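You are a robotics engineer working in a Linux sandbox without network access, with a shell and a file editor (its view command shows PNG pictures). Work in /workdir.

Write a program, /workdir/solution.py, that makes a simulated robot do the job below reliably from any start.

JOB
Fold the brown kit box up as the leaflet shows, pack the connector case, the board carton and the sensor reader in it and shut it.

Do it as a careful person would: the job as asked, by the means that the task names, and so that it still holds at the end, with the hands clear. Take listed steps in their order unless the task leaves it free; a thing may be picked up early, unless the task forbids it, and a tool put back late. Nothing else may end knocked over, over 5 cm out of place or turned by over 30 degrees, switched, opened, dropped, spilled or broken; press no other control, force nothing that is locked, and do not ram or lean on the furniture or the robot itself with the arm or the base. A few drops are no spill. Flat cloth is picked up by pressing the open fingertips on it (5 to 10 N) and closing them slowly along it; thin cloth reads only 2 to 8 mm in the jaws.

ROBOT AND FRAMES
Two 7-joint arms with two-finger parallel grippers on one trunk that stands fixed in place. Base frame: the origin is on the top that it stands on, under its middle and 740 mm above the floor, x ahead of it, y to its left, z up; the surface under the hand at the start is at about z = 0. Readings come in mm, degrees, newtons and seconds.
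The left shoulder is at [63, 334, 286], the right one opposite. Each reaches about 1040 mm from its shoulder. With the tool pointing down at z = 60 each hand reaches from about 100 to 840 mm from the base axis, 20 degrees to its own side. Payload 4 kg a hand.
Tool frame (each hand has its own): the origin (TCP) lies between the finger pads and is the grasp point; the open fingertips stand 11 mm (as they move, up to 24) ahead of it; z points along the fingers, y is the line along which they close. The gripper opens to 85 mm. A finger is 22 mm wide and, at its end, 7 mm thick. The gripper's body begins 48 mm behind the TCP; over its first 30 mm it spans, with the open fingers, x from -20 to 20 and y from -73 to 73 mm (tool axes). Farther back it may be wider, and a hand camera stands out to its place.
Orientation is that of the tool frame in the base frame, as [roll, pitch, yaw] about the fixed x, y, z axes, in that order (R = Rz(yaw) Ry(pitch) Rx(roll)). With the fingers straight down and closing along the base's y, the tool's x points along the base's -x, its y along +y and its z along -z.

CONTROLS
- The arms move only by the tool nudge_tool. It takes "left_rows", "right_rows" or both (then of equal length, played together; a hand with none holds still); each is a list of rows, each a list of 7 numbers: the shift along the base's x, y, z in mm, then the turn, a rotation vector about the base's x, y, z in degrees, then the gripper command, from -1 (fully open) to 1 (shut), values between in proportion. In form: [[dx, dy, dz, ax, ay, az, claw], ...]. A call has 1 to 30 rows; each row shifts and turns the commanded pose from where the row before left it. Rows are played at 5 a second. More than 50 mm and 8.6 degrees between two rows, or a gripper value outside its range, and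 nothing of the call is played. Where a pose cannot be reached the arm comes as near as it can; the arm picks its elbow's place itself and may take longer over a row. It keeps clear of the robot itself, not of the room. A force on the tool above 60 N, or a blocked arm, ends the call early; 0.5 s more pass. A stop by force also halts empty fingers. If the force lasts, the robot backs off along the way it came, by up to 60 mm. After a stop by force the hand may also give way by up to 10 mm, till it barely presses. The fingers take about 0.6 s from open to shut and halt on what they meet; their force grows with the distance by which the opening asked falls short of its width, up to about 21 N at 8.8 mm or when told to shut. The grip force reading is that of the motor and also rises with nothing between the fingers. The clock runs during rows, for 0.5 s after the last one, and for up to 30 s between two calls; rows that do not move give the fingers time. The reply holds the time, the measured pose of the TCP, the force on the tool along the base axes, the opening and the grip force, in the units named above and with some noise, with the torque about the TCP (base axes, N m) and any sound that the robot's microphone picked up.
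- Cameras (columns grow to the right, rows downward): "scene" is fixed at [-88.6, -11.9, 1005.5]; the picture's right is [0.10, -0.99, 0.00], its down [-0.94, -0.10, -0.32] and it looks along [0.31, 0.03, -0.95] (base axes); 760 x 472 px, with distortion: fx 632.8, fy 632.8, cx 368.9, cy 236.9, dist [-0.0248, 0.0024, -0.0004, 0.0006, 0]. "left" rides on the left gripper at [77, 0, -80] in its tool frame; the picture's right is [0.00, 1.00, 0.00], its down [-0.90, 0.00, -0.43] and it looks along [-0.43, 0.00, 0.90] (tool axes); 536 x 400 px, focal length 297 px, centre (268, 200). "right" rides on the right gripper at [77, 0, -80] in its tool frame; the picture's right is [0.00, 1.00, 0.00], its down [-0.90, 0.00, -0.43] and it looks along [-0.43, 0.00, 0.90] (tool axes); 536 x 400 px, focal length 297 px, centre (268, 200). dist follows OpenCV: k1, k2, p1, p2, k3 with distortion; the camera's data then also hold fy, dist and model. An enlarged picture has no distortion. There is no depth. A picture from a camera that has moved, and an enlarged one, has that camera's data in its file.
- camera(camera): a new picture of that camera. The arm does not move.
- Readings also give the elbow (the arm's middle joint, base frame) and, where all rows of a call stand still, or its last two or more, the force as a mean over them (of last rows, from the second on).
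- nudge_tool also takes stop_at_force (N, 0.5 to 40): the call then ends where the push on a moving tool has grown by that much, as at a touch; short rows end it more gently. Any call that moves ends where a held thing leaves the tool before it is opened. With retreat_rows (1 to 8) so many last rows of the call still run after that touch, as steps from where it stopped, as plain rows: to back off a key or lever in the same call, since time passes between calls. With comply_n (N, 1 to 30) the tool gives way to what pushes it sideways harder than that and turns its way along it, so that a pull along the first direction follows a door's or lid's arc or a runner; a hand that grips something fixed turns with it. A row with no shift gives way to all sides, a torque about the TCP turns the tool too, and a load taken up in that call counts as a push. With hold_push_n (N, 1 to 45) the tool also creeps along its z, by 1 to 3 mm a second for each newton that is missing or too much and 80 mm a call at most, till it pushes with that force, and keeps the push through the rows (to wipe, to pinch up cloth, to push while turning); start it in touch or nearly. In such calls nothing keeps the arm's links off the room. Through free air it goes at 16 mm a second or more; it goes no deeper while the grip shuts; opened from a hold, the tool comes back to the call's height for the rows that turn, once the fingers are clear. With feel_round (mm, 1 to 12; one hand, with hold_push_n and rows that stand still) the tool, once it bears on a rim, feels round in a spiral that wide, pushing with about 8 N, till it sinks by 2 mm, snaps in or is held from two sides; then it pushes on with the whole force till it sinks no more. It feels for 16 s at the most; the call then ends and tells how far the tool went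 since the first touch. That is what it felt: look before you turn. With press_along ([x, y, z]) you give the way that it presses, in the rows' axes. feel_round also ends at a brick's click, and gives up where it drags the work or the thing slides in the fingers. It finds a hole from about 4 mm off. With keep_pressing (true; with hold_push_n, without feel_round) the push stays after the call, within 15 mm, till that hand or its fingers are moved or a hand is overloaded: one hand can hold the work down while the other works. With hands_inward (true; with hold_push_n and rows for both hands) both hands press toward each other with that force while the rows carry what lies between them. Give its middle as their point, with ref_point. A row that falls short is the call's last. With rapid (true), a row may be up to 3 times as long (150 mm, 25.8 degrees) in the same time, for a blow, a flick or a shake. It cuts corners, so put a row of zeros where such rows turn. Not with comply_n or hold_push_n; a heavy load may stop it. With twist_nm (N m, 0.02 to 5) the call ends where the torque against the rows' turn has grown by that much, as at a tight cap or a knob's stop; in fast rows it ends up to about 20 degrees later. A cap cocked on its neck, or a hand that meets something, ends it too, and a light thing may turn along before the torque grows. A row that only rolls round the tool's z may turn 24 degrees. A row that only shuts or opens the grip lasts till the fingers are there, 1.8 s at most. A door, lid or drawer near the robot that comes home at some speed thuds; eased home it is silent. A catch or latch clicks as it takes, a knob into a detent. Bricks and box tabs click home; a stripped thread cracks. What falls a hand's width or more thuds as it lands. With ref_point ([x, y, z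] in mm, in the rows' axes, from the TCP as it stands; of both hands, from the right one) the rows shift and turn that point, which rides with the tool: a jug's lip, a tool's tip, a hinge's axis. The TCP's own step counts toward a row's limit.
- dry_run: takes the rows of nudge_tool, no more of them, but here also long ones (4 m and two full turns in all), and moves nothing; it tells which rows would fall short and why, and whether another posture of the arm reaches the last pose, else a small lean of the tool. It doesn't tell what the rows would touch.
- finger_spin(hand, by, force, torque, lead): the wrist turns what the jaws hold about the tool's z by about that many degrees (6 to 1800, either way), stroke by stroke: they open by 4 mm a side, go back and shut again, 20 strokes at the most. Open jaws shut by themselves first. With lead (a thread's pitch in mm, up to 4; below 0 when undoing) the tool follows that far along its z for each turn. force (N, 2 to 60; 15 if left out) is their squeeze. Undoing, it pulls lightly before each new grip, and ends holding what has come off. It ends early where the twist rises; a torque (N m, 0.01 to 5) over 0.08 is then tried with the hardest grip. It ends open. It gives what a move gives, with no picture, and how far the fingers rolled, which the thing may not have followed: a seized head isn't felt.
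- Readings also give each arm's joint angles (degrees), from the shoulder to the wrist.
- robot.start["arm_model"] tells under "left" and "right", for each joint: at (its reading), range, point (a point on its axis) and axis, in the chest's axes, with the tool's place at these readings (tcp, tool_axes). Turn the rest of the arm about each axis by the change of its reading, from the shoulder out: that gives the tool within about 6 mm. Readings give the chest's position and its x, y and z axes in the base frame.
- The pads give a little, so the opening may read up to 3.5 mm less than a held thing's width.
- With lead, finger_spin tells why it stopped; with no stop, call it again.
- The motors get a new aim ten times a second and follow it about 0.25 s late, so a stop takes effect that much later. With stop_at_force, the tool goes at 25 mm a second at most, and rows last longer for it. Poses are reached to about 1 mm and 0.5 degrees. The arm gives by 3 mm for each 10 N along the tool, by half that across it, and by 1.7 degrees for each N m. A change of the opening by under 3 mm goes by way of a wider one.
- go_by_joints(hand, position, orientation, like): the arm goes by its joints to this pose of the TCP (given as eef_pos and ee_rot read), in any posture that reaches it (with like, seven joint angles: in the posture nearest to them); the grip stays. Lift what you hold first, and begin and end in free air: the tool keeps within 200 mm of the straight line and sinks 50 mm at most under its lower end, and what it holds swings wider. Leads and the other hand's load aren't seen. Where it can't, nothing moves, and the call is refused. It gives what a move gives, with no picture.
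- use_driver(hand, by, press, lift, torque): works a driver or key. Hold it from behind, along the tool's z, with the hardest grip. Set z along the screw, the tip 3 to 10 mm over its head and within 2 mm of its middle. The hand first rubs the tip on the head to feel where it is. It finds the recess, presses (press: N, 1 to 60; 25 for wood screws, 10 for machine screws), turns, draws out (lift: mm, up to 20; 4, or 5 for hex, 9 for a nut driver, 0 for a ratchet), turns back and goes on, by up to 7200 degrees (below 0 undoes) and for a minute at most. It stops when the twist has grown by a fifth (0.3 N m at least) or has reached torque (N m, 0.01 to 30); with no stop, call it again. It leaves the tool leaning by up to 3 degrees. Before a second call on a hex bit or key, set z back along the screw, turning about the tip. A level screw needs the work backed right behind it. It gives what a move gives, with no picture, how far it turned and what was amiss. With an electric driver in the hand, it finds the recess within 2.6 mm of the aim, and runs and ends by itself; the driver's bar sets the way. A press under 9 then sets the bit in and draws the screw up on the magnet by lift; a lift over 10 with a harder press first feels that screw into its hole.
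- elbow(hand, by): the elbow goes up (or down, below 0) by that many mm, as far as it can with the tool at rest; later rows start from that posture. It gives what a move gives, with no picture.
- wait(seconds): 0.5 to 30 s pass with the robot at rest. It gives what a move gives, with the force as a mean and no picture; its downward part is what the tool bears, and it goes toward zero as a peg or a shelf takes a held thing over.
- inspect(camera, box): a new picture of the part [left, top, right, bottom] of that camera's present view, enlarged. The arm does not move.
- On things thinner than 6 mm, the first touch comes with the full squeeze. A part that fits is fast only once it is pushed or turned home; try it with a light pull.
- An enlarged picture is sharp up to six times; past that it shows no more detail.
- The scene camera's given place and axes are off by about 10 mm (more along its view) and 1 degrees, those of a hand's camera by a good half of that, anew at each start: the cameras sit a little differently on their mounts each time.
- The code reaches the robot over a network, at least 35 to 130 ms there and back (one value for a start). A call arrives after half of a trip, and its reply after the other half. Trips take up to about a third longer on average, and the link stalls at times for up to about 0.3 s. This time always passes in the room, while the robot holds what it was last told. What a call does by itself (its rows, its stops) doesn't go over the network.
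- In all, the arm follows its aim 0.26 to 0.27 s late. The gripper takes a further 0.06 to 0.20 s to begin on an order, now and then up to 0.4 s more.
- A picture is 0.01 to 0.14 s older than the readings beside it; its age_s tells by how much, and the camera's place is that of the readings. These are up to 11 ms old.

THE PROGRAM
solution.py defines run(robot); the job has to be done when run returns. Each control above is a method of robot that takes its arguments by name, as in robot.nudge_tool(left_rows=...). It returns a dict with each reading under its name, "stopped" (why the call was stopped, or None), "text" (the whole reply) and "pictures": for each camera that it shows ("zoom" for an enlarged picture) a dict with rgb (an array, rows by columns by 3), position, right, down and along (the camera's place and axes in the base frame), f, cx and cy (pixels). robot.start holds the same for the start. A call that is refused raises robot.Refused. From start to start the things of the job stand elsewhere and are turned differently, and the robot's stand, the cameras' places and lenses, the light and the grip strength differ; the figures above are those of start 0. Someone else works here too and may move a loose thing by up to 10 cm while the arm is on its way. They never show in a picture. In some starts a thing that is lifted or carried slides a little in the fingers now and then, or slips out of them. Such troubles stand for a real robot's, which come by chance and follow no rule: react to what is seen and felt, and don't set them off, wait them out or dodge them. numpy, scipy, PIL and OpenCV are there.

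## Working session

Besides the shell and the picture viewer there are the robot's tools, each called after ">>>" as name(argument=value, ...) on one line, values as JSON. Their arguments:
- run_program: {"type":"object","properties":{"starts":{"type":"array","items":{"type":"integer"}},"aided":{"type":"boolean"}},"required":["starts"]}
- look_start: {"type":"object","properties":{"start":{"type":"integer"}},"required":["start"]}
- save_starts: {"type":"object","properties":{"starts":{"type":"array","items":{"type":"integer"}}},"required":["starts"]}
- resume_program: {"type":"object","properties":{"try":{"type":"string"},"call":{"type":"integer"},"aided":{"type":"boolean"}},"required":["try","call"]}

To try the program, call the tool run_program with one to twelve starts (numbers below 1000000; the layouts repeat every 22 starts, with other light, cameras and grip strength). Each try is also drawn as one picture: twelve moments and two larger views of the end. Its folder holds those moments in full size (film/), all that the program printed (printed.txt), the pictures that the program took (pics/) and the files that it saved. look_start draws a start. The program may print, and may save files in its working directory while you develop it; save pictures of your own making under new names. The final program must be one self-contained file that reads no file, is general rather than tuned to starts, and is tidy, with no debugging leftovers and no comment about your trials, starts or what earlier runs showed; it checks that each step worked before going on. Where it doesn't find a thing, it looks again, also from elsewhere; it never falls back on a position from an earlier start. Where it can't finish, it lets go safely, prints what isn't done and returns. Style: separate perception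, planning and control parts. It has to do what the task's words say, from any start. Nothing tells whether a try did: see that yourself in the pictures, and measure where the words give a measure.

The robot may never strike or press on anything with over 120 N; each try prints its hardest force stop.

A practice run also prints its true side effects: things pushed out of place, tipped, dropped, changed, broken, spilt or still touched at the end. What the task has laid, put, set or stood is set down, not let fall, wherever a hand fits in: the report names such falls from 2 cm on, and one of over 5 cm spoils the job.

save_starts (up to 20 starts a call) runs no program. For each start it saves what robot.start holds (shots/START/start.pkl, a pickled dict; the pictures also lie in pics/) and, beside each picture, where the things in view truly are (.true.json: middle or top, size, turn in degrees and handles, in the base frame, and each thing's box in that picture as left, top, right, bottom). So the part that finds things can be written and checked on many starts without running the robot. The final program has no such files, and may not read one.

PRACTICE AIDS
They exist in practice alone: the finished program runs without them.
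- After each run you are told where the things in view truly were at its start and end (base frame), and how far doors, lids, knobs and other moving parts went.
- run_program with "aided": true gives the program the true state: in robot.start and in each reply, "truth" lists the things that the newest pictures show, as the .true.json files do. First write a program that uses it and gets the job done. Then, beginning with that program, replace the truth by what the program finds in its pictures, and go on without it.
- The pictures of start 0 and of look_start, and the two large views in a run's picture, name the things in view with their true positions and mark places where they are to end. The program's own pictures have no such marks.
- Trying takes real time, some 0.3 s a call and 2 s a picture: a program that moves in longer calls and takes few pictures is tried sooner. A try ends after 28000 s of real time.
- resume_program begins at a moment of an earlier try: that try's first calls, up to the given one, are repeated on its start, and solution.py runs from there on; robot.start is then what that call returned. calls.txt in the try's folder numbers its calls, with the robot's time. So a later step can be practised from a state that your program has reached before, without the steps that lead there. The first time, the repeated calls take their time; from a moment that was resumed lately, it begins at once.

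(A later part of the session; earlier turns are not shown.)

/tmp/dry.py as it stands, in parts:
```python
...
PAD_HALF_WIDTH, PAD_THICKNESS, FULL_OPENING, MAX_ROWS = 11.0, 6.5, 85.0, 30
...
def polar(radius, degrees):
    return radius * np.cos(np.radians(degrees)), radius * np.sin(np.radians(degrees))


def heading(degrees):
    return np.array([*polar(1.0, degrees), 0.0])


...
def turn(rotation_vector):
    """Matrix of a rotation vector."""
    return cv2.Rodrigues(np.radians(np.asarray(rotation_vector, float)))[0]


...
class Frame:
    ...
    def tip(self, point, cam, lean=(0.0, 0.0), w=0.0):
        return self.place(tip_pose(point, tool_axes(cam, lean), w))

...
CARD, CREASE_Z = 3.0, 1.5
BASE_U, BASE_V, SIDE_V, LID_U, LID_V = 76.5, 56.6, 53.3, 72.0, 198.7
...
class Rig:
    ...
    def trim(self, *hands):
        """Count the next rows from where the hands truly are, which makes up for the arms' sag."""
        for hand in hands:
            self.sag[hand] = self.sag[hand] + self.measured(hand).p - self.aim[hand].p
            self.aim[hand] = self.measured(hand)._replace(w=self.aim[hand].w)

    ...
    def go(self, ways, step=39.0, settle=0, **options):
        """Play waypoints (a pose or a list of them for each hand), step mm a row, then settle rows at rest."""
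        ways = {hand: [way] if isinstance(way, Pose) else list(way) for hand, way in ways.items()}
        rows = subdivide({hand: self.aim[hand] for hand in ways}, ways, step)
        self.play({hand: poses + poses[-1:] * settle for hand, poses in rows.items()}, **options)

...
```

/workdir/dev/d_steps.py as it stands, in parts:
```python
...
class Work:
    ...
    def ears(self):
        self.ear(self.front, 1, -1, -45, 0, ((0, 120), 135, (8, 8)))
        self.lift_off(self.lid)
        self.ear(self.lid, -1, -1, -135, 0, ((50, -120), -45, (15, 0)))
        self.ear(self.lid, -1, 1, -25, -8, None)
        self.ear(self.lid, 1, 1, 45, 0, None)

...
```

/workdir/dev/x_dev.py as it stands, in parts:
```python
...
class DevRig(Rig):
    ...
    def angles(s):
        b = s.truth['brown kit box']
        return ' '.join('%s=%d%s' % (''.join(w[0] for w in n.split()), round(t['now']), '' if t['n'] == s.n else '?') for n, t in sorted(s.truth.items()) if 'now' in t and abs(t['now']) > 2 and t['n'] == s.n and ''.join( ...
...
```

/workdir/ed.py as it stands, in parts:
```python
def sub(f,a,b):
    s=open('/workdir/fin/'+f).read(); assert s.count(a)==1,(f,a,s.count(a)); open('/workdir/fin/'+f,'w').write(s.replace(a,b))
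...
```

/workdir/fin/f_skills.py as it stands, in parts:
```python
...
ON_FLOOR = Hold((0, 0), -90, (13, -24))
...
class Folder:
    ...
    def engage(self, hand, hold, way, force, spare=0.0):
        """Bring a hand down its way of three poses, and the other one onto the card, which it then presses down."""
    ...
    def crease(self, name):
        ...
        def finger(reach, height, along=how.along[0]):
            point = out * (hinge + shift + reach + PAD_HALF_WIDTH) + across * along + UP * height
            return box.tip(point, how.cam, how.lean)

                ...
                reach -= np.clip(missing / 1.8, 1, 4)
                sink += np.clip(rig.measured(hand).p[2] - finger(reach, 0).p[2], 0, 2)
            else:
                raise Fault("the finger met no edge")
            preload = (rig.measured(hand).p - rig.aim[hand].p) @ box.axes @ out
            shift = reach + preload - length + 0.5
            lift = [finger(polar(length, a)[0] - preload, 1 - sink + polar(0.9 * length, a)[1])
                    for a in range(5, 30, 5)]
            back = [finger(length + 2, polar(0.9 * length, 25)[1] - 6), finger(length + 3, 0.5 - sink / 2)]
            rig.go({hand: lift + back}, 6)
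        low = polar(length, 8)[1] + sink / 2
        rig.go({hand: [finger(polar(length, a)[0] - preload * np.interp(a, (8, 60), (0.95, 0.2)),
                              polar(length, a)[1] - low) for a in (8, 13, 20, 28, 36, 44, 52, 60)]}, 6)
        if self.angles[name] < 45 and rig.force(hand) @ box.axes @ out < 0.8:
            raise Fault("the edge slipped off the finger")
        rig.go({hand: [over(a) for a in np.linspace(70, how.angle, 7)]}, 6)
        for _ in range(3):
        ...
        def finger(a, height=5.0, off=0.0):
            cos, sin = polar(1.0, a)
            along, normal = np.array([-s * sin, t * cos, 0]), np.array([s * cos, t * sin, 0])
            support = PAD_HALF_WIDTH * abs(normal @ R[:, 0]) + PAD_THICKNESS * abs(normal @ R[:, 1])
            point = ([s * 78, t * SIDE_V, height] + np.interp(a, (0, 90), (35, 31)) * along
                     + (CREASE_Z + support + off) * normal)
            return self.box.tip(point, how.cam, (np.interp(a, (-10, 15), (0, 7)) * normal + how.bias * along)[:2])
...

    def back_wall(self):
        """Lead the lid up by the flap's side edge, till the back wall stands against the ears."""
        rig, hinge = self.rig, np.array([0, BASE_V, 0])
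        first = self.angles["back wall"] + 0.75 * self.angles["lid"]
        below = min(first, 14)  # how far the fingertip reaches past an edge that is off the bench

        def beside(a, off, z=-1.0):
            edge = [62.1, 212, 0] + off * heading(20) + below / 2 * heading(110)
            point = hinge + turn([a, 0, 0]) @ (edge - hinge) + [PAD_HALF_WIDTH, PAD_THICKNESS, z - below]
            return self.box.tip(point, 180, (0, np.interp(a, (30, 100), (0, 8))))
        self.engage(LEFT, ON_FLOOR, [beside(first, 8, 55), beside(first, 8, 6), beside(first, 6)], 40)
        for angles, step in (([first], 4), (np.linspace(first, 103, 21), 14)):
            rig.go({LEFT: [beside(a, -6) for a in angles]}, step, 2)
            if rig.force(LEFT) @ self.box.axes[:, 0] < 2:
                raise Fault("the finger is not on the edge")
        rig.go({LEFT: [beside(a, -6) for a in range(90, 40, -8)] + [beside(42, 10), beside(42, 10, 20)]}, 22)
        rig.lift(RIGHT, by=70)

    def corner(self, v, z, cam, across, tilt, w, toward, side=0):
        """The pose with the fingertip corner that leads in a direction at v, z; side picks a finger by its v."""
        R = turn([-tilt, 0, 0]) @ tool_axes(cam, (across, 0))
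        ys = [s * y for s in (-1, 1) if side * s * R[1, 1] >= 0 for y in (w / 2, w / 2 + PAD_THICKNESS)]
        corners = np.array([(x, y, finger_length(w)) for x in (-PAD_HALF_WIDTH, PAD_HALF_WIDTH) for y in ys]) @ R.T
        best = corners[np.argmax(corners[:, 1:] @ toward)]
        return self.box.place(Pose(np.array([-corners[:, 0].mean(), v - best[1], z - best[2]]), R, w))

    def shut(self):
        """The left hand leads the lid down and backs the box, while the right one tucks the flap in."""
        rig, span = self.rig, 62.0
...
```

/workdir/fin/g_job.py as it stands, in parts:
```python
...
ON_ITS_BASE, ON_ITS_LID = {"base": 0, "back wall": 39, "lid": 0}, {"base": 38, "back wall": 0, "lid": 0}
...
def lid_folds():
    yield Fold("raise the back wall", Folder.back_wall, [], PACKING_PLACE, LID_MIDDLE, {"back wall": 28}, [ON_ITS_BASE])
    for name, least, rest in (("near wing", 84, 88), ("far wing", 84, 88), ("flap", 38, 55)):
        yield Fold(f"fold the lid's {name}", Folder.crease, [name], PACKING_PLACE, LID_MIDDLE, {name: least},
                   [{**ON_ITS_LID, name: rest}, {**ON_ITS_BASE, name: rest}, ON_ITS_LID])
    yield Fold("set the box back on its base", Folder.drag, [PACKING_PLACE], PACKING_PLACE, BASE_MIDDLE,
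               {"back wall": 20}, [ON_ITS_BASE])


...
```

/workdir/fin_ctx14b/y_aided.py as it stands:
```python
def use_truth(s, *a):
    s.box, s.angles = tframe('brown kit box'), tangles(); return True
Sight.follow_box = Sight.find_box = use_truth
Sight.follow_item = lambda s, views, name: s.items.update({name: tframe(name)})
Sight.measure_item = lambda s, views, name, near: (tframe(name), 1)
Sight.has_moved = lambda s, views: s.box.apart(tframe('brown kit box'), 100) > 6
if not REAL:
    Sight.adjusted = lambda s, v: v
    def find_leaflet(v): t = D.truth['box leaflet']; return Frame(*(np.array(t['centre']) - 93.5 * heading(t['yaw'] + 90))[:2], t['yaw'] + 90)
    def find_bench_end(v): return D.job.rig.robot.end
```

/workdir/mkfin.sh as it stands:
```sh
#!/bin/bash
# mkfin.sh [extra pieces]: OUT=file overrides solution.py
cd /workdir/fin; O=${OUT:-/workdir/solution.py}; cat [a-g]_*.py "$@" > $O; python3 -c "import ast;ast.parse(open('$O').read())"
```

>>> resume_program(try="095_start154", call=279, aided=true)

```text
start 154: the program ran to its end; ended at 549 s after 21 calls; force stops 0; side effects: kit box is still touched; kit box flap is still touched; picture: runs/100_start154/film.png
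truly, at the start (base frame, mm): brown kit box middle [152.0, -25.0, 2.0], turned -60.0 degrees; connector case middle [272.0, 316.0, 9.0], turned -127.0 degrees; brown kit box inside top [154.0, -24.0, 3.0], turned -60.0 degrees; board carton middle [183.0, 201.0, 9.0], turned 22.0 degrees; sensor reader middle [236.0, -201.0, 9.0], turned -159.0 degrees; box leaflet middle [518.0, -38.0, 133.0], turned -89.0 degrees; brown kit box right lid wing middle [325.0, -24.0, 2.0], turned to 0.0 degrees (shut 90.0, open 0.0); brown kit box right back ear middle [266.0, -70.0, 2.0], turned to 0.0 degrees (shut 90.0, open 0.0); brown kit box lid flap middle [337.0, 82.0, 2.0], turned to 0.0 degrees (shut 90.0, open 0.0); brown kit box lid middle [280.0, 49.0, 2.0], turned to -0.0 degrees (shut 90.0, open 0.0); brown kit box back wall middle [218.0, 13.0, 2.0], turned to -0.0 degrees (shut 90.0, open 0.0); brown kit box right side middle [201.0, -108.0, 2.0], turned to 0.0 degrees (shut 90.0, open 0.0); brown kit box left lid wing middle [239.0, 124.0, 2.0], turned to 0.0 degrees (shut 90.0, open 0.0); brown kit box right front ear middle [134.0, -147.0, 2.0], turned to -0.0 degrees (shut 90.0, open 0.0); brown kit box left back ear middle [170.0, 96.0, 2.0], turned to 0.0 degrees (shut 90.0, open 0.0)
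truly, at the end (base frame, mm): brown kit box middle [239.0, -52.0, 1.0], turned 2.0 degrees; connector case middle [322.0, 277.0, 9.0], turned -90.0 degrees; brown kit box inside top [239.0, -50.0, 3.0], turned 2.0 degrees; board carton middle [321.0, 355.0, 9.0], turned 90.0 degrees; brown kit box inner wall middle [241.0, -102.0, 21.0], turned to 88.5 degrees (shut 90.0, open 0.0); brown kit box wall top middle [241.0, -106.0, 41.0], turned to 90.5 degrees (shut 90.0, open 0.0); brown kit box front wall middle [241.0, -109.0, 21.0], turned to 89.2 degrees (shut 90.0, open 0.0); brown kit box right front ear middle [294.0, -104.0, 21.0], turned to 89.5 degrees (shut 90.0, open 0.0); brown kit box right side middle [316.0, -50.0, 21.0], turned to 89.0 degrees (shut 90.0, open 0.0); brown kit box lid flap middle [235.0, 92.0, 131.0], turned to -0.1 degrees (shut 90.0, open 0.0); brown kit box back wall middle [237.0, 18.0, 15.0], turned to 44.4 degrees (shut 90.0, open 0.0); brown kit box left side middle [163.0, -55.0, 21.0], turned to 89.1 degrees (shut 90.0, open 0.0); brown kit box right back ear middle [292.0, 5.0, 21.0], turned to 84.8 degrees (shut 90.0, open 0.0); brown kit box right lid wing middle [322.0, 62.0, 75.0], turned to 0.2 degrees (shut 90.0, open 0.0); brown kit box left back ear middle [183.0, 1.0, 21.0], turned to 84.9 degrees (shut 90.0, open 0.0); brown kit box lid middle [236.0, 58.0, 73.0], turned to 15.4 degrees (shut 90.0, open 0.0)
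truly, parts that move: brown kit box right lid wing turns from 90 (shut) to 0 (open) degrees: 0 at the start, 0 to 0.2 on the way, 0.2 at the end; brown kit box right back ear turns from 90 (shut) to 0 (open) degrees: 0 at the start, 0 to 84.8 on the way, 84.8 at the end; brown kit box lid flap turns from 90 (shut) to 0 (open) degrees: 0 at the start, -1.6 to 0.1 on the way, -0.1 at the end; brown kit box lid turns from 90 (shut) to 0 (open) degrees: -0 at the start, -0 to 15.4 on the way, 15.4 at the end; brown kit box back wall turns from 90 (shut) to 0 (open) degrees: -0 at the start, -0.1 to 44.4 on the way, 44.4 at the end; brown kit box right side turns from 90 (shut) to 0 (open) degrees: 0 at the start, 0 to 89.2 on the way, 89 at the end; brown kit box left lid wing turns from 90 (shut) to 0 (open) degrees: 0 at the start, 0 to 1 on the way, 1 at the end; brown kit box right front ear turns from 90 (shut) to 0 (open) degrees: -0 at the start, -0 to 89.5 on the way, 89.5 at the end
```

```bash
cd /workdir; cat runs/100_start154/log.txt | cut -c1-200; echo; cat runs/099_start154/log.txt | cut -c1-200
```

```text
variant 200 0 0 (6, 9)
  #4 t512 engage:1393 J FW=89 WT=90 IW=88 fs=89 fbe=82 ffe=90 ns=89 nw=1 nbe=82 box=(241 -52 2 y0) conn=(322 277 9 y-90) boar=(321 355 9 y90) sens=(325 -244 9 y-91)
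  #5 t521 engage:1393 J 
  #6 t522 engage:1393 l F0 0 0 w0 z55.2 r F0 0 1 w0 z58.3 
  #7 t524 engage:1394 l F0 0 0 w0 z5.6 r F0 0 0 w0 z12.2 
  #8 t525 engage:1400 l F0 -1 -1 w0 z1.2 r F-3 -2 43 w0 z3.8 box=(241 -52 1 y0)
  #9 t527 engage:1401 r F-3 -2 41 w0 z3.9 
  #10 t529 run:2116 l F11 8 1 w0 z0.0 r F-2 -1 41 w0 z3.9 
   a 0 [6.3 1.7 1. ] [10.9  7.9  1.3] 0.0
  #11 t530 run:2116 l F9 6 0 w0 z11.0 r F-3 -2 42 w0 z3.8 BW=3 F=-2
   a 4 [5.2 2.  1.1] [8.8 6.1 0.1] 0.0
  #12 t532 run:2116 l F8 7 0 w0 z21.5 r F-4 -2 42 w0 z3.8 BW=5
   a 8 [4.3 1.8 0.8] [ 8.5  6.6 -0.4] 0.0
  #13 t534 run:2116 l F6 6 1 w0 z32.3 r F-3 -2 41 w0 z4.0 BW=7 box=(240 -52 1 y1)
   a 12 [3.7 1.8 0.9] [6.1 6.3 0.7] 1.0
  #14 t536 run:2116 l F6 5 0 w0 z42.4 r F-4 -3 41 w0 z4.0 BW=9
   a 16 [3.3 1.8 0.5] [ 5.6  5.3 -0.3] 1.0
  #15 t538 run:2116 l F7 4 -1 w0 z53.9 r F-4 -3 41 w0 z4.0 BW=12 F=-1
   a 20 [3.1 0.4 1.7] [ 6.6  4.1 -0.6] 1.0
  #16 t540 run:2116 l F4 3 1 w0 z66.6 r F-4 -2 41 w0 z4.0 BW=15
   a 25 [ 3.5 -0.1  1.9] [3.7 3.3 0.9] 1.0
  #17 t541 run:2116 l F6 3 1 w0 z77.9 r F-5 -2 42 w0 z4.0 BW=20
   a 30 [3.2 0.5 1.2] [5.5 2.6 1.1] 1.0
  #18 t543 run:2116 l F4 3 1 w0 z89.7 r F-4 -2 43 w0 z4.0 BW=25 fbe=81 box=(240 -52 1 y2)
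   a 35 [3.1 0.4 1.6] [3.6 3.1 0.8] 2.0
  #19 t545 run:2116 l F6 3 0 w0 z100.3 r F-4 -2 42 w0 z3.9 BW=30 F=0 fbe=82
   a 40 [ 2.9 -0.   1.5] [6.2 2.6 0. ] 2.0
  #20 t547 run:2116 l F3 3 2 w0 z113.8 r F-4 -3 41 w0 z3.9 BW=36 fbe=83 nbe=84
   a 47 [2.9 0.1 1.2] [3.4 2.8 2.3] 2.0
  #21 t549 run:2116 l F5 2 2 w0 z127.6 r F-4 -1 41 w0 z3.9 BW=44 fbe=85 nbe=85 box=(239 -52 1 y2)
   a 55 [ 3.1 -0.5  1.4] [5.  1.5 1.8] 2.0

variant 180 0 0 (6, 6)
  #4 t512 engage:1393 J FW=89 WT=90 IW=88 fs=89 fbe=82 ffe=90 ns=89 nw=1 nbe=82 box=(241 -52 2 y0) conn=(322 277 9 y-90) boar=(321 355 9 y90) sens=(325 -244 9 y-91)
  #5 t522 engage:1393 J 
  #6 t523 engage:1393 l F0 0 0 w0 z54.8 r F0 0 0 w0 z58.1 
  #7 t524 engage:1394 l F0 0 0 w0 z6.3 r F0 -1 1 w0 z12.7 
  #8 t526 engage:1400 l F1 1 2 w0 z-0.2 r F-3 -3 43 w0 z3.9 box=(241 -52 1 y0)
  #9 t528 engage:1401 r F-2 -2 41 w0 z3.9 
  #10 t530 run:2116 l F9 7 5 w0 z0.0 r F-2 -2 41 w0 z3.9 
   a 0 [5.3 1.4 1. ] [9.4 7.  4.9] 0.0
  #11 t531 run:2116 l F8 4 0 w0 z9.4 r F-2 -2 42 w0 z3.9 BW=3 F=-1
   a 4 [ 4.   1.6 -0.5] [7.8 4.2 0. ] 0.0
  #12 t533 run:2116 l F8 5 0 w0 z20.0 r F-3 -2 42 w0 z3.9 BW=5
   a 8 [ 3.   1.6 -0.8] [ 7.5  4.6 -0.5] 0.0
  #13 t535 run:2116 l F6 5 0 w0 z31.1 r F-3 -2 41 w0 z3.8 BW=7 box=(241 -52 1 y1)
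   a 12 [ 2.1  1.6 -0.4] [6.4 4.8 0. ] 1.0
  #14 t537 run:2116 l F4 4 1 w0 z41.5 r F-3 -4 42 w0 z3.8 BW=9 box=(240 -52 1 y1)
   a 16 [ 1.7  1.6 -0.6] [4.2 4.1 1. ] 1.0
  #15 t539 run:2116 l F4 3 1 w0 z52.0 r F-3 -4 41 w0 z3.8 BW=11
   a 20 [ 1.5  0.8 -0.5] [4.2 2.6 1. ] 1.0
  #16 t540 run:2116 l F2 2 0 w0 z65.0 r F-3 -3 42 w0 z3.8 BW=15 F=0
   a 25 [ 1.6  0.3 -0.1] [ 1.8  2.3 -0.2] 1.0
  #17 t542 run:2116 l F4 1 0 w0 z76.7 r F-4 -4 42 w0 z3.8 BW=19
   a 30 [ 0.9  1.  -0.5] [ 3.8  1.4 -0.4] 1.0
  #18 t544 run:2116 l F0 0 0 w0 z88.4 r F-4 -4 42 w0 z3.8 BW=3 fbe=81
   a 35 [ 0.9 -0.3 -0.3] [-0.5 -0.5  0.1] 1.0
  #19 t546 run:2116 l F0 0 0 w0 z98.6 r F-3 -2 42 w0 z3.8 
   a 40 [ 0.5 -0.6 -0.9] [ 0.2 -0.5  0.1] 1.0
  #20 t548 run:2116 l F0 -1 0 w0 z112.8 r F-4 -4 41 w0 z3.8 L=-1
   a 47 [ 0.6 -0.1 -0.5] [ 0.5 -0.8  0.1] 1.0
  #21 t550 run:2116 l F0 0 0 w0 z126.5 r F-3 -2 41 w0 z3.8 
   a 55 [-0.5 -0.2 -0.6] [0.2 0.5 0.3] 1.0
```

>>> resume_program(try="095_start154", call=279, aided=true)

```text
start 154: the program ran to its end; ended at 527 s after 8 calls; force stops 0; side effects: kit box is still touched; picture: runs/101_start154/film.png
truly, at the start (base frame, mm): brown kit box middle [152.0, -25.0, 2.0], turned -60.0 degrees; connector case middle [272.0, 316.0, 9.0], turned -127.0 degrees; brown kit box inside top [154.0, -24.0, 3.0], turned -60.0 degrees; board carton middle [183.0, 201.0, 9.0], turned 22.0 degrees; sensor reader middle [236.0, -201.0, 9.0], turned -159.0 degrees; box leaflet middle [518.0, -38.0, 133.0], turned -89.0 degrees; brown kit box right lid wing middle [325.0, -24.0, 2.0], turned to 0.0 degrees (shut 90.0, open 0.0); brown kit box right back ear middle [266.0, -70.0, 2.0], turned to 0.0 degrees (shut 90.0, open 0.0);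 brown kit box lid flap middle [337.0, 82.0, 2.0], turned to 0.0 degrees (shut 90.0, open 0.0); brown kit box lid middle [280.0, 49.0, 2.0], turned to -0.0 degrees (shut 90.0, open 0.0); brown kit box back wall middle [218.0, 13.0, 2.0], turned to -0.0 degrees (shut 90.0, open 0.0); brown kit box right side middle [201.0, -108.0, 2.0], turned to 0.0 degrees (shut 90.0, open 0.0); brown kit box left lid wing middle [239.0, 124.0, 2.0], turned to 0.0 degrees (shut 90.0, open 0.0); brown kit box right front ear middle [134.0, -147.0, 2.0], turned to -0.0 degrees (shut 90.0, open 0.0); brown kit box left back ear middle [170.0, 96.0, 2.0], turned to 0.0 degrees (shut 90.0, open 0.0)
truly, at the end (base frame, mm): brown kit box middle [241.0, -52.0, 1.0], turned 0.0 degrees; connector case middle [322.0, 277.0, 9.0], turned -90.0 degrees; brown kit box inside top [241.0, -50.0, 3.0], turned 0.0 degrees; board carton middle [321.0, 355.0, 9.0], turned 90.0 degrees; brown kit box inner wall middle [241.0, -101.0, 21.0], turned to 88.5 degrees (shut 90.0, open 0.0); brown kit box wall top middle [241.0, -105.0, 41.0], turned to 90.5 degrees (shut 90.0, open 0.0); brown kit box front wall middle [241.0, -108.0, 21.0], turned to 89.2 degrees (shut 90.0, open 0.0); brown kit box right front ear middle [294.0, -105.0, 21.0], turned to 89.5 degrees (shut 90.0, open 0.0); brown kit box right side middle [318.0, -52.0, 21.0], turned to 89.2 degrees (shut 90.0, open 0.0); brown kit box lid flap middle [243.0, 162.0, 2.0], turned to 0.0 degrees (shut 90.0, open 0.0); brown kit box right lid wing middle [328.0, 98.0, 2.0], turned to 0.2 degrees (shut 90.0, open 0.0); brown kit box left side middle [165.0, -51.0, 21.0], turned to 89.2 degrees (shut 90.0, open 0.0); brown kit box right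 back ear middle [296.0, 5.0, 21.0], turned to 81.5 degrees (shut 90.0, open 0.0); brown kit box left back ear middle [187.0, 5.0, 21.0], turned to 82.0 degrees (shut 90.0, open 0.0); brown kit box back wall middle [242.0, 25.0, 2.0], turned to 0.1 degrees (shut 90.0, open 0.0); brown kit box lid middle [242.0, 96.0, 2.0], turned to 0.1 degrees (shut 90.0, open 0.0)
truly, parts that move: brown kit box right lid wing turns from 90 (shut) to 0 (open) degrees: 0 at the start, 0 to 0.2 on the way, 0.2 at the end; brown kit box right back ear turns from 90 (shut) to 0 (open) degrees: 0 at the start, 0 to 81.5 on the way, 81.5 at the end; brown kit box lid flap turns from 90 (shut) to 0 (open) degrees: 0 at the start, 0 to 0 on the way, 0 at the end; brown kit box lid turns from 90 (shut) to 0 (open) degrees: -0 at the start, -0 to 0.1 on the way, 0.1 at the end; brown kit box back wall turns from 90 (shut) to 0 (open) degrees: -0 at the start, -0.1 to 0.1 on the way, 0.1 at the end; brown kit box right side turns from 90 (shut) to 0 (open) degrees: 0 at the start, 0 to 89.2 on the way, 89.2 at the end; brown kit box left lid wing turns from 90 (shut) to 0 (open) degrees: 0 at the start, 0 to 1 on the way, 1 at the end; brown kit box right front ear turns from 90 (shut) to 0 (open) degrees: -0 at the start, -0 to 89.5 on the way, 89.5 at the end
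```

```bash
cd /workdir; cat runs/101_start154/log.txt | cut -c1-220; for r in 097 098; do grep -n -A22 '> back_wall' runs/${r}_start154/log.txt | cut -c1-150 | head -70; done
```

```text
variant 200 20 0.8 (6, 9)
  #4 t512 engage:1393 J FW=89 WT=90 IW=88 fs=89 fbe=82 ffe=90 ns=89 nw=1 nbe=82 box=(241 -52 2 y0) conn=(322 277 9 y-90) boar=(321 355 9 y90) sens=(325 -244 9 y-91)
  #5 t522 engage:1393 J 
  #6 t523 engage:1393 l F0 0 0 w0 z55.4 r F0 0 0 w0 z58.1 
  !  engage:1394 70.5 r-lamp | -1 lj4
  #7 t525 engage:1394 l F0 0 0 w0 z7.6 r F0 0 0 w0 z12.5 
  !  engage:1400 63.5 r-lamp | -2 lj4
  #8 t526 engage:1400 l F1 0 1 w0 z3.7 r F-4 -3 28 w0 z4.1 box=(241 -52 1 y0) left hand out of reach, approached as far as the arm can: row 4 (row 4: joint 4, 7 at its end (1 is at the shoulder); short by 4.0 mm and 3.0 
er: self.holding(hold, 3 - force / 2.3), hand: way[2]}, 5, 1)
    ~~~~~~^^^^^^^^^^^^^^^^^^^^^^^^^^^^^^^^^^^^^^^^^^^^^^^^^^^^^^^^^^^^^^^^^^^
  File "solution.py", line 1238, in go
    self.play({hand: poses + poses[-1:] * settle for hand, poses in rows.items()}, **options)
    ~~~~~~~~~^^^^^^^^^^^^^^^^^^^^^^^^^^^^^^^^^^^^^^^^^^^^^^^^^^^^^^^^^^^^^^^^^^^^^^^^^^^^^^^^
  File "solution.py", line 2050, in _p
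    _play(s, rows, **o)
    ~~~~~^^^^^^^^^^^^^^
  File "solution.py", line 1254, in play
    raise Fault(reply["stopped"] or "a pose was out of reach")
<run_path>.Fault: a pose was out of reach

17:> back_wall #19 t555 real 36
18-  #20 t561 engage:1393 J 
19-  #21 t571 engage:1393 J 
20-  #22 t573 engage:1393 l F-1 1 -1 w0 z55.5 r F1 0 0 w0 z58.3 
21-  see still n147 s0.90 d0.3
22-  #25 t574 engage:1394 l F0 0 -1 w0 z5.7 r F0 0 0 w0 z13.3 
23-  see still n101 s0.86 d0.6
24-  #28 t577 engage:1400 l F-1 -1 0 w0 z0.0 r F-2 -5 47 w0 z3.7 box=(241 -52 1 y0)
25-  #29 t578 engage:1401 r F-3 -4 40 w0 z3.9 
26-  #30 t580 back_wall:1638 l F7 6 0 w0 z0.6 r F-3 -3 39 w0 z3.9 
27-  #31 t585 back_wall:1639 l F6 2 2 w0 z152.2 r F-2 -4 39 w0 z3.8 BW=91 L=14 F=-1 fbe=90 nbe=90 box=(241 -51 1 y0)
28-  #32 t587 back_wall:1642 l F-1 1 1 w0 z127.9 r F-3 -3 40 w0 z3.8 BW=40 L=1 F=1 fbe=84 nbe=84
29-  #33 t589 back_wall:1643 r F1 0 0 w0 z61.0 box=(241 -51 2 y0)
30-  #34 t591 attempt:1806 J 
31-  #35 t595 attempt:1806 J 
32-  #36 t596 attempt:1806 l F0 0 0 w0 z155.7 r F0 0 -1 w0 z155.9 
33-  see box 1.3/-0.0 n203 s0.88 b 0/0 BW 40/40 L 0/0
34-  see conn 0.8/-1.0 0.61 0.60
35-> crease near wing #38 t596 real 73
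36-  #39 t601 engage:1393 J 
37-  #40 t604 engage:1393 J 
38-  #41 t605 engage:1393 l F1 0 0 w0 z101.1 r F0 0 0 w0 z87.2 
39-  see still n93 s0.76 d1.7
17:> back_wall #19 t555 real 55
18-  #20 t561 engage:1393 J 
19-  #21 t571 engage:1393 J 
20-  #22 t573 engage:1393 l F0 0 1 w0 z55.1 r F0 0 -1 w0 z57.8 
21-  see still n147 s0.90 d1.0
22-  #25 t575 engage:1394 l F0 0 0 w0 z5.8 r F0 0 0 w0 z12.9 
23-  see still n96 s0.86 d0.8
24-  #28 t577 engage:1400 l F0 0 1 w0 z-0.2 r F-2 -4 47 w0 z3.9 box=(241 -52 1 y0)
25-  #29 t578 engage:1401 l F0 0 3 w0 z-0.2 r F-2 -5 39 w0 z4.0 
26-  #30 t580 back_wall:1641 l F6 4 1 w0 z0.1 r F-2 -4 40 w0 z4.0 
27-  #31 t585 back_wall:1641 l F1 0 0 w0 z102.2 r F-3 -4 40 w0 z4.0 BW=5 L=-2 box=(241 -51 1 y0)
28-A motion failed: the finger is not on the edge
29-  #32 t588 withdraw:1337 l F0 -1 0 w0 z162.7 r F-3 -4 39 w0 z4.0 
30-  #33 t591 withdraw:1337 r F0 0 0 w0 z51.1 box=(241 -51 2 y0)
31-  #34 t592 attempt:1808 l F0 0 0 w0 z162.2 r F0 1 0 w0 z60.4 
32-  #35 t594 attempt:1808 J 
33-  #36 t598 attempt:1808 J 
34-  #37 t599 attempt:1808 l F1 0 0 w0 z156.2 r F0 0 0 w0 z155.7 
35-  see box 0.8/-0.1 n261 s1.00 b 0/0 BW 5/4 L -2/-1
36-  see conn 1.0/-1.0 0.62 0.60
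37:> back_wall #39 t599 real 106
38-  #40 t606 engage:1393 J 
39-  #41 t608 engage:1393 J 
40-  #42 t609 engage:1393 l F0 0 0 w0 z61.6 r F0 0 0 w0 z58.1 
41-  see still n139 s0.89 d0.5
42-  #45 t610 engage:1394 l F1 1 0 w0 z12.7 r F0 -1 0 w0 z11.7 
43-  see still n84 s0.83 d0.8
44-  #48 t612 engage:1400 l F0 -1 1 w0 z5.2 r F-1 -4 40 w0 z3.8 box=(241 -51 1 y0)
45-  #49 t614 engage:1401 r F-2 -3 38 w0 z3.9 
46-  #50 t615 back_wall:1641 l F7 3 0 w0 z4.9 r F-2 -2 38 w0 z3.9 
47-  #51 t621 back_wall:1641 l F3 2 1 w0 z132.8 r F-3 -4 39 w0 z3.9 BW=51 L=17 F=1 fbe=86 nbe=86 box=(240 -51 1 y1)
48-  #52 t624 back_wall:1644 l F0 0 -1 w0 z123.7 r F-2 -4 39 w0 z3.9 BW=20 L=4 fbe=82 nbe=82
49-  #53 t625 back_wall:1645 r F0 0 0 w0 z60.3 box=(240 -51 2 y1)
50-  #54 t626 attempt:1808 l F0 0 1 w0 z126.8 r F-1 0 -1 w0 z60.0 
51-  #55 t628 attempt:1808 J 
52-  #56 t632 attempt:1808 J 
53-  #57 t633 attempt:1808 l F1 0 0 w0 z156.0 r F0 0 0 w0 z155.8 
54-  see box 0.6/-0.1 n238 s0.97 b 0/0 BW 25/19 L -2/4
55-  see conn 0.5/-1.0 0.60 0.60
56:> back_wall #59 t633 real 148
57-  #60 t640 engage:1393 J 
58-  #61 t641 engage:1393 J 
59-  #62 t642 engage:1393 l F1 1 1 w0 z107.1 r F-1 -1 -1 w0 z57.8 
60-  see still n141 s0.82 d0.4
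61-  #65 t644 engage:1394 l F0 0 0 w0 z57.4 r F0 1 -1 w0 z11.4 
62-  see still n85 s0.72 d0.9
63-  #68 t646 engage:1400 l F0 -1 0 w0 z51.1 r F0 -6 37 w0 z4.0 box=(240 -51 1 y1)
64-  #69 t648 engage:1401 r F2 -5 39 w0 z4.0 
65-  #70 t649 back_wall:1641 l F6 4 2 w0 z51.4 r F0 -5 39 w0 z4.0 L=5
66-  #71 t654 back_wall:1641 l F0 0 0 w0 z146.4 r F0 -5 38 w0 z4.0 BW=80 L=13 fbe=89 nbe=89
67-A motion failed: the finger is not on the edge
68-  #72 t657 withdraw:1337 r F-1 0 1 w0 z50.3 b=7 BW=65 L=10 fbe=88 nbe=88 box=(240 -57 9 y-1 t7)
69-  #73 t658 attempt:1808 l F1 1 0 w0 z146.4 r F1 0 0 w0 z59.1 
70-  #74 t660 attempt:1808 J b=0 BW=35 L=4 fbe=83 nbe=83 box=(228 -103 2 y-11)
71-  #75 t664 attempt:1808 J 
72-  #76 t665 attempt:1808 l F0 0 0 w0 z156.4 r F0 -1 0 w0 z155.9 
73-  see LOST 52.7/11.9 n0 s0.00 b 0/0 BW 25/34 L -2/4
74-  #79 t668 attempt:1808 l F0 0 0 w0 z261.1 r F0 0 0 w0 z260.6 
75-  #80 t669 attempt:1808 J 
76-  #81 t684 attempt:1808 J 
77-  #82 t685 attempt:1808 l F0 0 0 w85 z278.9 r F0 0 1 w85 z278.7 
78-  #85 t691 attempt:1808 J 
```

```bash
cd /workdir; cat ed.py; cat > /tmp/e1.py <<'EOF'
import sys; sys.path.insert(0, '/workdir')
from ed import *
s = open('/workdir/fin/f_skills.py').read()
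a, b = s.index('    def back_wall(self):'), s.index('    def corner(self')
new = '''    def back_wall(self):
        """Lift the lid by the flap's side edge, then push it from behind till the back wall stands against the ears."""
        rig, first = self.rig, max(self.angles["back wall"] + 0.75 * self.angles["lid"], 0)

        def beside(a, off, z=-1.0):
            """An edge that is off the bench is less well known, so the fingertip reaches farther past it."""
            edge = turn([a, 0, 0]) @ ([61, 158.4, 0] + off * heading(20))
            return self.box.tip(edge + PAD_HALF_WIDTH * heading(20) + [0, BASE_V, z - min(2.8 * first, 9)], 200)

        def behind(a):
            v, z = polar(173, a)
            lean = np.interp(a, (30, 90), (8, 0)), np.interp(a, (70, 100), (0, 7))
            return self.box.tip((0, BASE_V + v + CREASE_Z + PAD_HALF_WIDTH, z - 24), 90, lean)
        high, low = (self.box.tip((0, 252, z), 90, (8, 0)) for z in (100, 12))
        if first < 10:
            self.engage(LEFT, ON_FLOOR, [beside(first, 8, 55), beside(first, 8, 6), beside(first, 6)], 40)
            rig.go({LEFT: beside(first, -6)}, 4, 1)
            lift = [beside(a, off) for a, off in np.linspace((first, -6), (55, -11.5), 13)]  # the box gives way a little
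            rig.go({LEFT: lift + [beside(a, -11.5) for a in (45, 35, 25)]}, 8)
            rig.go({LEFT: [beside(22, 8), beside(22, 8, 40), high, low]}, 25, 1)
            rig.trim(LEFT)
        else:
            self.engage(LEFT, ON_FLOOR, [high, low, low], 40)
        rig.go({LEFT: [behind(a) for a in np.linspace(12, 99, 10)]}, 12, 2)
        rig.go({LEFT: [behind(a) for a in range(90, 30, -10)] + [high]}, 25)
        rig.lift(RIGHT, by=70)

'''
s = s[:a] + new + s[b:]
s = s.replace("back = [finger(length + 2, polar(0.9 * length, 25)[1] - 6), finger(length + 3, 0.5 - sink / 2)]", "back = [finger(length + 4, polar(0.9 * length, 25)[1] - 6), finger(length + 5, 0.5 - sink / 2)]")
open('/workdir/fin/f_skills.py', 'w').write(s)
sub('g_job.py', "[{**ON_ITS_LID, name: rest}, {**ON_ITS_BASE, name: rest}, ON_ITS_LID])", "[{**ON_ITS_LID, name: rest}, {**ON_ITS_BASE, name: rest}, {name: rest}, ON_ITS_LID])")
EOF
python3 /tmp/e1.py; cat dry.sh; grep -n "back_wall\|drag" fake.py; grep -n "def guesses" -A42 fin/b_see.py
```

```text
def sub(f,a,b):
    s=open('/workdir/fin/'+f).read(); assert s.count(a)==1,(f,a,s.count(a)); open('/workdir/fin/'+f,'w').write(s.replace(a,b))
def between(f,a,b,new):
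    s=open('/workdir/fin/'+f).read(); i=s.index(a); j=s.index(b,i) if b else len(s); open('/workdir/fin/'+f,'w').write(s[:i]+new+s[j:])
#!/bin/bash
cd /workdir; OUT=/tmp/dry.py ./mkfin.sh x_dev.py y_aided.py || exit; export OMP_NUM_THREADS=1 OPENBLAS_NUM_THREADS=1
A=("$@"); H=$(( (${#A[@]}+1)/2 ))
python3 fake.py "${A[@]:0:$H}" > /tmp/a.txt 2>&1 & python3 fake.py "${A[@]:$H}" > /tmp/b.txt 2>&1; wait
cat /tmp/a.txt /tmp/b.txt | grep -v " do:1" | sed 's/^ *//; s/ Not done.*//; s/The box is.*/OK/; s/\.0 / /; s/move left/L/; s/move right/R/; s/Trying again: //; s/ real.*//' | uniq | paste -sd';' | sed 's/;=====/\n==/g' | cut -c1-${W:-600}
23:            if 'drag' in names and w<1 and 'hover' not in names and 'fly' not in names: w=9
25:            if 'back_wall' in names and h=='left': F=names['back_wall']['self'].box.axes[:,0]*6
49:        if n=='drag': s.put('brown kit box',a[-1]); s.T['brown kit box']['tilt']=0
55:        if n=='back_wall': A={'back wall':41,'lid':3}
443:    def guesses(self, outcomes):
444-        """The angles that the box may have after a step with one of these outcomes, or with none."""
445-        return [{**self.angles, **outcome} for outcome in outcomes] + [self.angles]
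446-
447-    def find_box(self, views, outcomes):
448-        """Search the whole bench for the box; the first sight of it also shows how the cameras sit."""
449-        fits = []
450-        for angles in self.guesses(outcomes):
451-            places = search_box(views, angles)
452-            fits += [fit_box(views, self.mounts, near, angles, (16, 10, 5, 3, 3), calibrate=not self.box)
453-                     for near in (places + [self.box] if self.box else places[:1])]
454-        return self.follow_box(views, outcomes, max(fits, key=worth).frame)
455-
456-    def follow_box(self, views, outcomes, near):
457-        """Measure the box near a place, and the panels that were worked on; tell whether it is there."""
458-        guesses = self.guesses(outcomes)
459-        fits = [fit_box(views, self.mounts, near, angles, (14, 8, 4, 3)) for angles in guesses]
460-        fit = max(fits, key=worth)
461-        likely = [angles for angles, each in zip(guesses, fits) if worth(each) >= 0.8 * worth(fit)]
462-        worked = [name for name in PANELS if any(name in outcome for outcome in outcomes)]
463-        angles = fit_angles(views, fit.frame, likely, worked)
464-        fit = fit_box(views, self.mounts, fit.frame, angles, (4, 3))
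465-        if fit.support < 0.65 or fit.found < 50:
466-            return False
467-        for name, item in self.packed().items():
468-            x, y, _ = fit.frame.world(self.box.local(item.centre))
469-            self.items[name] = Frame(x, y, item.yaw + fit.frame.yaw - self.box.yaw)
470-        self.box, self.angles = fit.frame, angles
471-        return True
472-
473-    def has_moved(self, views):
474-        fit = fit_box(views, self.mounts, self.box, self.angles, (8, 4))
475-        return fit.support < 0.28 or fit.found > 25 and fit.frame.apart(self.box, 100) > 6
476-
477-    def measure_item(self, views, name, near):
478-        """In the box it may also lie on another one."""
479-        floor, shape = self.floor(near), Shape(self.box, self.angles)
480-        piled = floor > 0 and any(each != name for each in self.packed())
481-        return max((fit_item(views, shape, name, near, floor + k * ITEM_HEIGHT) for k in range(1 + piled)),
482-                   key=lambda fit: fit[1])
483-
484-    def follow_item(self, views, name):
485-        """Measure an item where it was or where its colour shows; forget a place that is in full view and empty."""
```

```bash
cd /workdir; sed -n '/> crease near wing/,$p' runs/098_start154/log.txt | grep -v ' J $' | cut -c1-140 | head -120
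```

```text
> crease near wing #108 t735 real 240
  #111 t750 engage:1393 l F0 -1 0 w0 z102.1 r F0 0 0 w0 z85.9 
  see still n82 s0.68 d1.3
  #114 t752 engage:1394 l F0 -1 -1 w0 z7.3 r F0 0 0 w0 z11.2 b=31 BW=2 box=(242 -45 30 y0 t31)
  #115 t754 engage:1400 l F-1 1 4 w0 z0.1 r F-5 -8 23 w0 z3.5 b=36 BW=-2 L=3 box=(242 -41 37 y0 t36)
  #116 t755 engage:1401 l F1 0 4 w0 z0.1 r F-7 -9 30 w0 z3.4 
  #117 t757 crease:1444 l F-13 -1 8 w0 z0.3 r F-6 -9 30 w0 z3.4 
  #118 t759 crease:1457 l F0 0 2 w0 z0.3 r F-6 -8 29 w0 z3.4 nw=3 box=(242 -40 37 y-1 t36)
  #119 t761 crease:1459 l F-12 3 7 w0 z22.6 r F-5 -8 29 w0 z3.4 nw=50 box=(241 -40 37 y-1 t36)
  #120 t765 crease:1463 l F0 1 2 w0 z11.8 r F-5 -7 30 w0 z3.4 nw=163
  #121 t767 crease:1469 l F0 0 0 w0 z21.9 r F-5 -8 29 w0 z3.4 nw=86 box=(242 -40 37 y-1 t36)
  #122 t769 crease:1470 l F0 -1 0 w0 z67.5 r F-5 -7 28 w0 z3.5 
  #123 t771 crease:1471 r F0 0 -1 w0 z83.0 b=0 BW=33 box=(241 -52 2 y-1)
  #124 t772 attempt:1808 l F0 0 0 w0 z125.6 r F0 0 0 w0 z115.7 
  #127 t778 attempt:1808 l F0 0 0 w0 z156.2 r F0 -1 0 w0 z156.0 
  see box 0.2/-0.4 n218 s0.94 b 0/0 BW 35/33 L 0/2 nw 88/86
  see conn 0.3/1.0 0.71 0.72
  see boar 0.8/2.0 0.64 0.64
> crease far wing #129 t778 real 295
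  #130 t783 engage:1393 l F-1 0 0 w0 z99.2 r F0 0 0 w0 z63.0 
  see still n99 s0.97 d0.6
  #133 t786 engage:1394 l F0 1 0 w0 z6.7 r F0 0 0 w0 z10.0 b=31 BW=2 box=(241 -43 31 y-1 t31)
  #134 t788 engage:1400 l F0 -1 2 w0 z0.1 r F-2 -6 26 w0 z3.3 b=35 BW=-2 box=(241 -40 36 y-1 t35)
  #135 t789 engage:1401 l F0 -1 2 w0 z0.1 r F-1 -7 30 w0 z3.2 
  #136 t790 crease:1444 l F5 1 4 w0 z0.2 r F-2 -8 31 w0 z3.2 
  #137 t792 crease:1444 l F9 0 3 w0 z0.3 r F-1 -6 30 w0 z3.2 
  #138 t792 crease:1444 l F9 1 3 w0 z0.3 r F-1 -7 30 w0 z3.2 
  #139 t794 crease:1444 l F11 2 3 w0 z0.4 r F-1 -8 30 w0 z3.2 
  #140 t796 crease:1457 l F0 -2 0 w0 z0.2 r F-1 -7 31 w0 z3.2 fw=8 box=(242 -40 36 y-1 t35)
  #141 t799 crease:1459 l F3 0 0 w0 z22.6 r F-2 -7 30 w0 z3.2 fw=57 box=(241 -40 36 y-1 t35)
  #142 t802 crease:1463 l F1 0 2 w0 z10.9 r F-1 -5 29 w0 z3.2 fw=165
  #143 t805 crease:1469 l F0 1 0 w0 z21.6 r F0 -6 28 w0 z3.2 fw=87
  #144 t806 crease:1470 l F0 1 0 w0 z69.5 r F-1 -6 29 w0 z3.2 
  #145 t808 crease:1471 r F0 0 0 w0 z61.1 b=0 BW=33 box=(241 -51 2 y-1)
  #146 t809 attempt:1808 l F0 0 1 w0 z128.2 r F0 0 0 w0 z118.2 
  #149 t815 attempt:1808 l F1 0 1 w0 z156.1 r F0 0 1 w0 z155.7 
  see box 0.3/-0.1 n245 s0.90 b 0/0 BW 35/32 L 0/2 fw 85/87
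  see conn 0.9/-1.0 0.61 0.62
  see boar 0.3/-1.0 0.54 0.54
> crease flap #151 t815 real 346
  #154 t837 engage:1393 l F0 0 0 w0 z100.4 r F0 0 1 w0 z58.6 
  see still n39 s0.89 d1.8
  #157 t839 engage:1394 l F0 1 0 w0 z7.7 r F1 0 0 w0 z6.8 b=29 BW=4 fbe=82 box=(241 -43 29 y-1 t29)
  #158 t841 engage:1400 l F-2 0 0 w0 z0.0 r F-4 -4 22 w0 z3.0 b=35 BW=-2 box=(241 -40 36 y-1 t35)
  #159 t842 engage:1401 r F-7 -7 30 w0 z2.8 
  #160 t844 crease:1444 l F2 16 10 w0 z0.1 r F-7 -6 30 w0 z2.8 
  #161 t846 crease:1457 l F-1 1 6 w0 z2.6 r F-7 -6 30 w0 z2.8 BW=-3 F=0 box=(242 -40 36 y-1 t35)
  #162 t849 crease:1459 l F0 0 -1 w0 z22.1 r F-7 -6 31 w0 z2.8 
A motion failed: the edge slipped off the finger
  #163 t852 withdraw:1337 l F0 0 0 w0 z82.2 r F-6 -6 30 w0 z2.8 
  #164 t855 withdraw:1337 r F0 0 0 w0 z49.6 b=0 BW=31 nbe=82 box=(241 -51 2 y-1)
  #165 t857 attempt:1808 l F0 -1 0 w0 z154.1 r F0 0 -1 w0 z154.3 
  see box 0.4/-0.3 n206 s0.88 b 0/0 BW 30/30 L 5/2 F -4/0
  see boar 1.7/1.0 0.68
> crease flap #167 t857 real 415
  #168 t862 engage:1393 l F0 0 0 w0 z99.4 r F0 0 0 w0 z54.9 
  see still n49 s0.89 d1.4
  #171 t864 engage:1394 l F0 0 1 w0 z5.8 r F0 0 -1 w0 z6.6 b=28 BW=3 box=(242 -44 28 y-1 t28)
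  #172 t866 engage:1400 l F-1 0 -1 w0 z0.5 r F0 -5 24 w0 z3.1 b=34 BW=-3 box=(242 -41 35 y-1 t34)
  #173 t867 engage:1401 r F-1 -7 29 w0 z3.0 
  #174 t869 crease:1444 l F2 16 5 w0 z0.5 r F0 -7 28 w0 z3.0 
  #175 t871 crease:1457 l F0 0 1 w0 z1.9 r F0 -7 28 w0 z3.0 b=33 BW=-2 L=2 F=1 box=(242 -41 34 y-1 t33)
  #176 t873 crease:1459 l F2 10 8 w0 z25.5 r F-1 -7 29 w0 z3.0 F=52
  #177 t875 crease:1463 l F-2 0 12 w0 z30.7 r F0 -7 30 w0 z3.0 F=106
  #178 t878 crease:1469 l F0 7 15 w0 z29.0 r F0 -6 29 w0 z3.0 F=66 box=(241 -41 34 y-1 t33)
  #179 t879 crease:1470 l F1 -1 1 w0 z70.8 r F-1 -6 30 w0 z3.0 F=55
  #180 t881 crease:1471 r F-1 0 0 w0 z55.9 b=0 BW=30 L=3 box=(241 -51 2 y-1)
  #181 t882 attempt:1808 l F-1 0 -1 w0 z138.7 r F1 1 0 w0 z115.8 
  #184 t887 attempt:1808 l F0 -1 0 w0 z155.7 r F0 1 0 w0 z155.8 
  see box 0.6/-0.2 n175 s0.80 b 0/0 BW 28/30 L 7/2 F 7/54
  see boar 2.7/1.0 0.68
> crease flap #186 t887 real 451
  #189 t894 engage:1393 l F0 0 0 w0 z101.4 r F0 0 1 w0 z57.9 
  see still n39 s0.71 d1.4
  #192 t897 engage:1394 l F0 0 0 w0 z5.7 r F1 -1 0 w0 z8.2 b=24 BW=6 box=(241 -45 25 y-1 t24)
  #193 t898 engage:1400 l F1 0 0 w0 z1.3 r F-4 -6 25 w0 z3.2 b=33 BW=-3 box=(241 -41 34 y-1 t33)
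  #194 t900 engage:1401 r F-4 -8 29 w0 z3.1 
  #195 t902 crease:1444 l F0 -1 0 w0 z0.7 r F-5 -9 28 w0 z3.1 
  #196 t903 crease:1444 l F0 0 1 w0 z0.1 r F-4 -8 29 w0 z3.1 
  #197 t904 crease:1444 l F0 0 0 w0 z0.3 r F-5 -7 29 w0 z3.1 box=(242 -41 34 y-1 t33)
  #198 t905 crease:1444 l F0 0 0 w0 z0.4 r F-4 -8 28 w0 z3.1 F=65
A motion failed: the finger met no edge
  #199 t908 withdraw:1337 l F-1 0 0 w0 z60.1 r F-5 -7 28 w0 z3.1 b=32 BW=-2 L=2 F=55 box=(242 -41 33 y-1 t32)
  #200 t911 withdraw:1337 r F0 0 0 w0 z52.1 b=0 BW=30 box=(241 -51 2 y-1)
  #201 t913 attempt:1808 l F-1 0 1 w0 z156.3 r F0 0 0 w0 z156.5 
  see box 0.4/-0.3 n192 s0.86 b 0/0 BW 28/29 L 5/2 F 49/54
  see conn 0.8/-3.0 0.55 0.56 0.56
  see boar 2.7/1.0 0.69
> drag #203 t913 real 495
  #205 t922 drag:1616 l F1 0 0 w85 z198.8 
  #206 t925 drag:1617 r F0 0 0 w26 z59.5 
  see still n44 s0.50 d1.5
  #208 t926 drag:1618 r F0 0 0 w26 z23.1 
  #209 t928 drag:1620 r F0 0 0 w10 z22.7 WT=90 IW=91
  #210 t929 drag:1624 r F0 0 3 w10 z22.7 box=(240 -53 2 y0)
  #211 t930 drag:1625 r F0 0 0 w27 z22.2 WT=88
  #212 t932 drag:1626 r F0 0 0 w27 z66.8 
  #215 t937 attempt:1808 l F0 1 0 w85 z168.5 r F0 0 0 w27 z156.9 
  see box 0.6/0.6 n257 s0.85 b 0/0 BW 28/29 L 5/2
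  see sens 1.0/0.0 0.60 0.62
  #220 t947 attempt:1808 l F0 0 0 w48 z77.3 r F-1 -1 0 w85 z173.5 
> pick_and_place connector case #220 t947 real 527
  #221 t949 pick_and_place:1874 l F0 0 0 w48 z29.3 
  see low conn 0.7/0.0 0.66
  move left 90 0 0.0 32.0 0 z58 n7 321 277 > 198 -51
  #223 t952 move_item:1726 l F0 0 1 w48 z6.5 
  #224 t953 move_item:1727 l F1 0 -1 w32 z4.3 
  #225 t960 carry:1710 l F0 0 -1 w32 z64.6 conn=(226 -47 69 y-164)
  #226 t961 carry:1710 l F-1 0 -1 w32 z62.9 conn=(200 -50 67 y-180)
  #227 t964 set_down:1718 l F-1 0 1 w32 z6.9 box=(240 -53 1 y0) conn=(198 -54 11 y-180) stopped in row 12 (left hand): the force on the tool
  #228 t966 move_item:1740 l F0 0 0 w37 z7.6 box=(240 -53 2 y0) conn=(199 -54 12 y-179)
  #229 t967 move_item:1741 l F0 0 1 w37 z65.9 
  see conn 0.6/0.0 0.68 0.67
  #231 t969 attempt:1808 l F-1 -1 0 w37 z122.3 r F1 1 0 w85 z173.5 
  #234 t975 attempt:1808 l F0 1 0 w37 z157.6 r F-1 -1 0 w85 z168.9 
  see box 0.3/0.4 n247 s0.95
  see conn 1.1/0.0 0.55 0.56
  #239 t983 attempt:1808 l F0 0 0 w64 z76.9 r F0 0 0 w85 z173.7 
> pick_and_place board carton #239 t983 real 568
  #240 t986 pick_and_place:1874 l F-1 0 0 w64 z30.9 
```

```bash
cd /workdir; LAMP=14 W=1500 timeout 560 ./dry.sh 7 18; ./mkfin.sh; awk 'length>120' solution.py
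```

```text
===== 7;L -90 20 0 48.0 0 z18 n4 239 339 > 322 355;L 90 0 0 32.0 0 z18 n4 320 218 > 322 278;R 90 -14 0 28.0 15 z18 n4 242 -243 > 316 -212;R 0 9 0 66.0 15 z18 n4 316 -212 > 325 -245;lamp ear far front  ear:1487 12 row9/10;lamp ear far front  ear:1489 14 row5/8;! back_wall back_wall:1647 107.5 l-lamp | -58 lj7;! back_wall back_wall:1651 43 l-r 11 2 | -48 lj7;! back_wall back_wall:1652 55 l-r 11 2 | -58 lj7;! back_wall attempt:1816 35.5 r-lamp | -51 lj7;L 90 0 0 32.0 0 z58 n7 322 278 > 198 -49;L -90 0 0 48.0 0 z58 n7 322 355 > 274 -49;lampJ pick_and_place attempt:1816 10;R 0 9 0 66.0 15 z58 n4 325 -245 > 232 -46;lampJ shut shut:1688 8;lamp shut shut:1698 8 row5/9;OK;END #486 t902
== 18;L -90 27 0 32.0 0 z18 n4 254 303 > 240 285;R 0 9 0 66.0 15 z18 n4 286 -95 > 325 -245;lampJ pick_and_place attempt:1816 9;L -90 0 0 48.0 0 z18 n4 348 370 > 322 355;lamp slide slide:1418 10 row22/33;lamp ear far front  ear:1487 12 row9/10;! back_wall back_wall:1647 72 l-leaf | -58 lj7;! back_wall back_wall:1651 43 l-r 11 2 | -48 lj7;! back_wall back_wall:1652 55 l-r 11 2 | -58 lj7;! back_wall attempt:1816 35.5 r-lamp | -51 lj7;L -90 14 0 32.0 0 z88 n7 240 285 > 198 -49;L -90 0 0 48.0 0 z58 n7 322 355 > 274 -49;lampJ pick_and_place attempt:1816 10;R 0 9 0 66.0 15 z58 n4 325 -245 > 232 -46;lampJ shut shut:1688 8;lamp shut shut:1698 8 row5/9;OK;END #475 t880
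            lift = [beside(a, off) for a, off in np.linspace((first, -6), (55, -11.5), 13)]  # the box gives way a little
```

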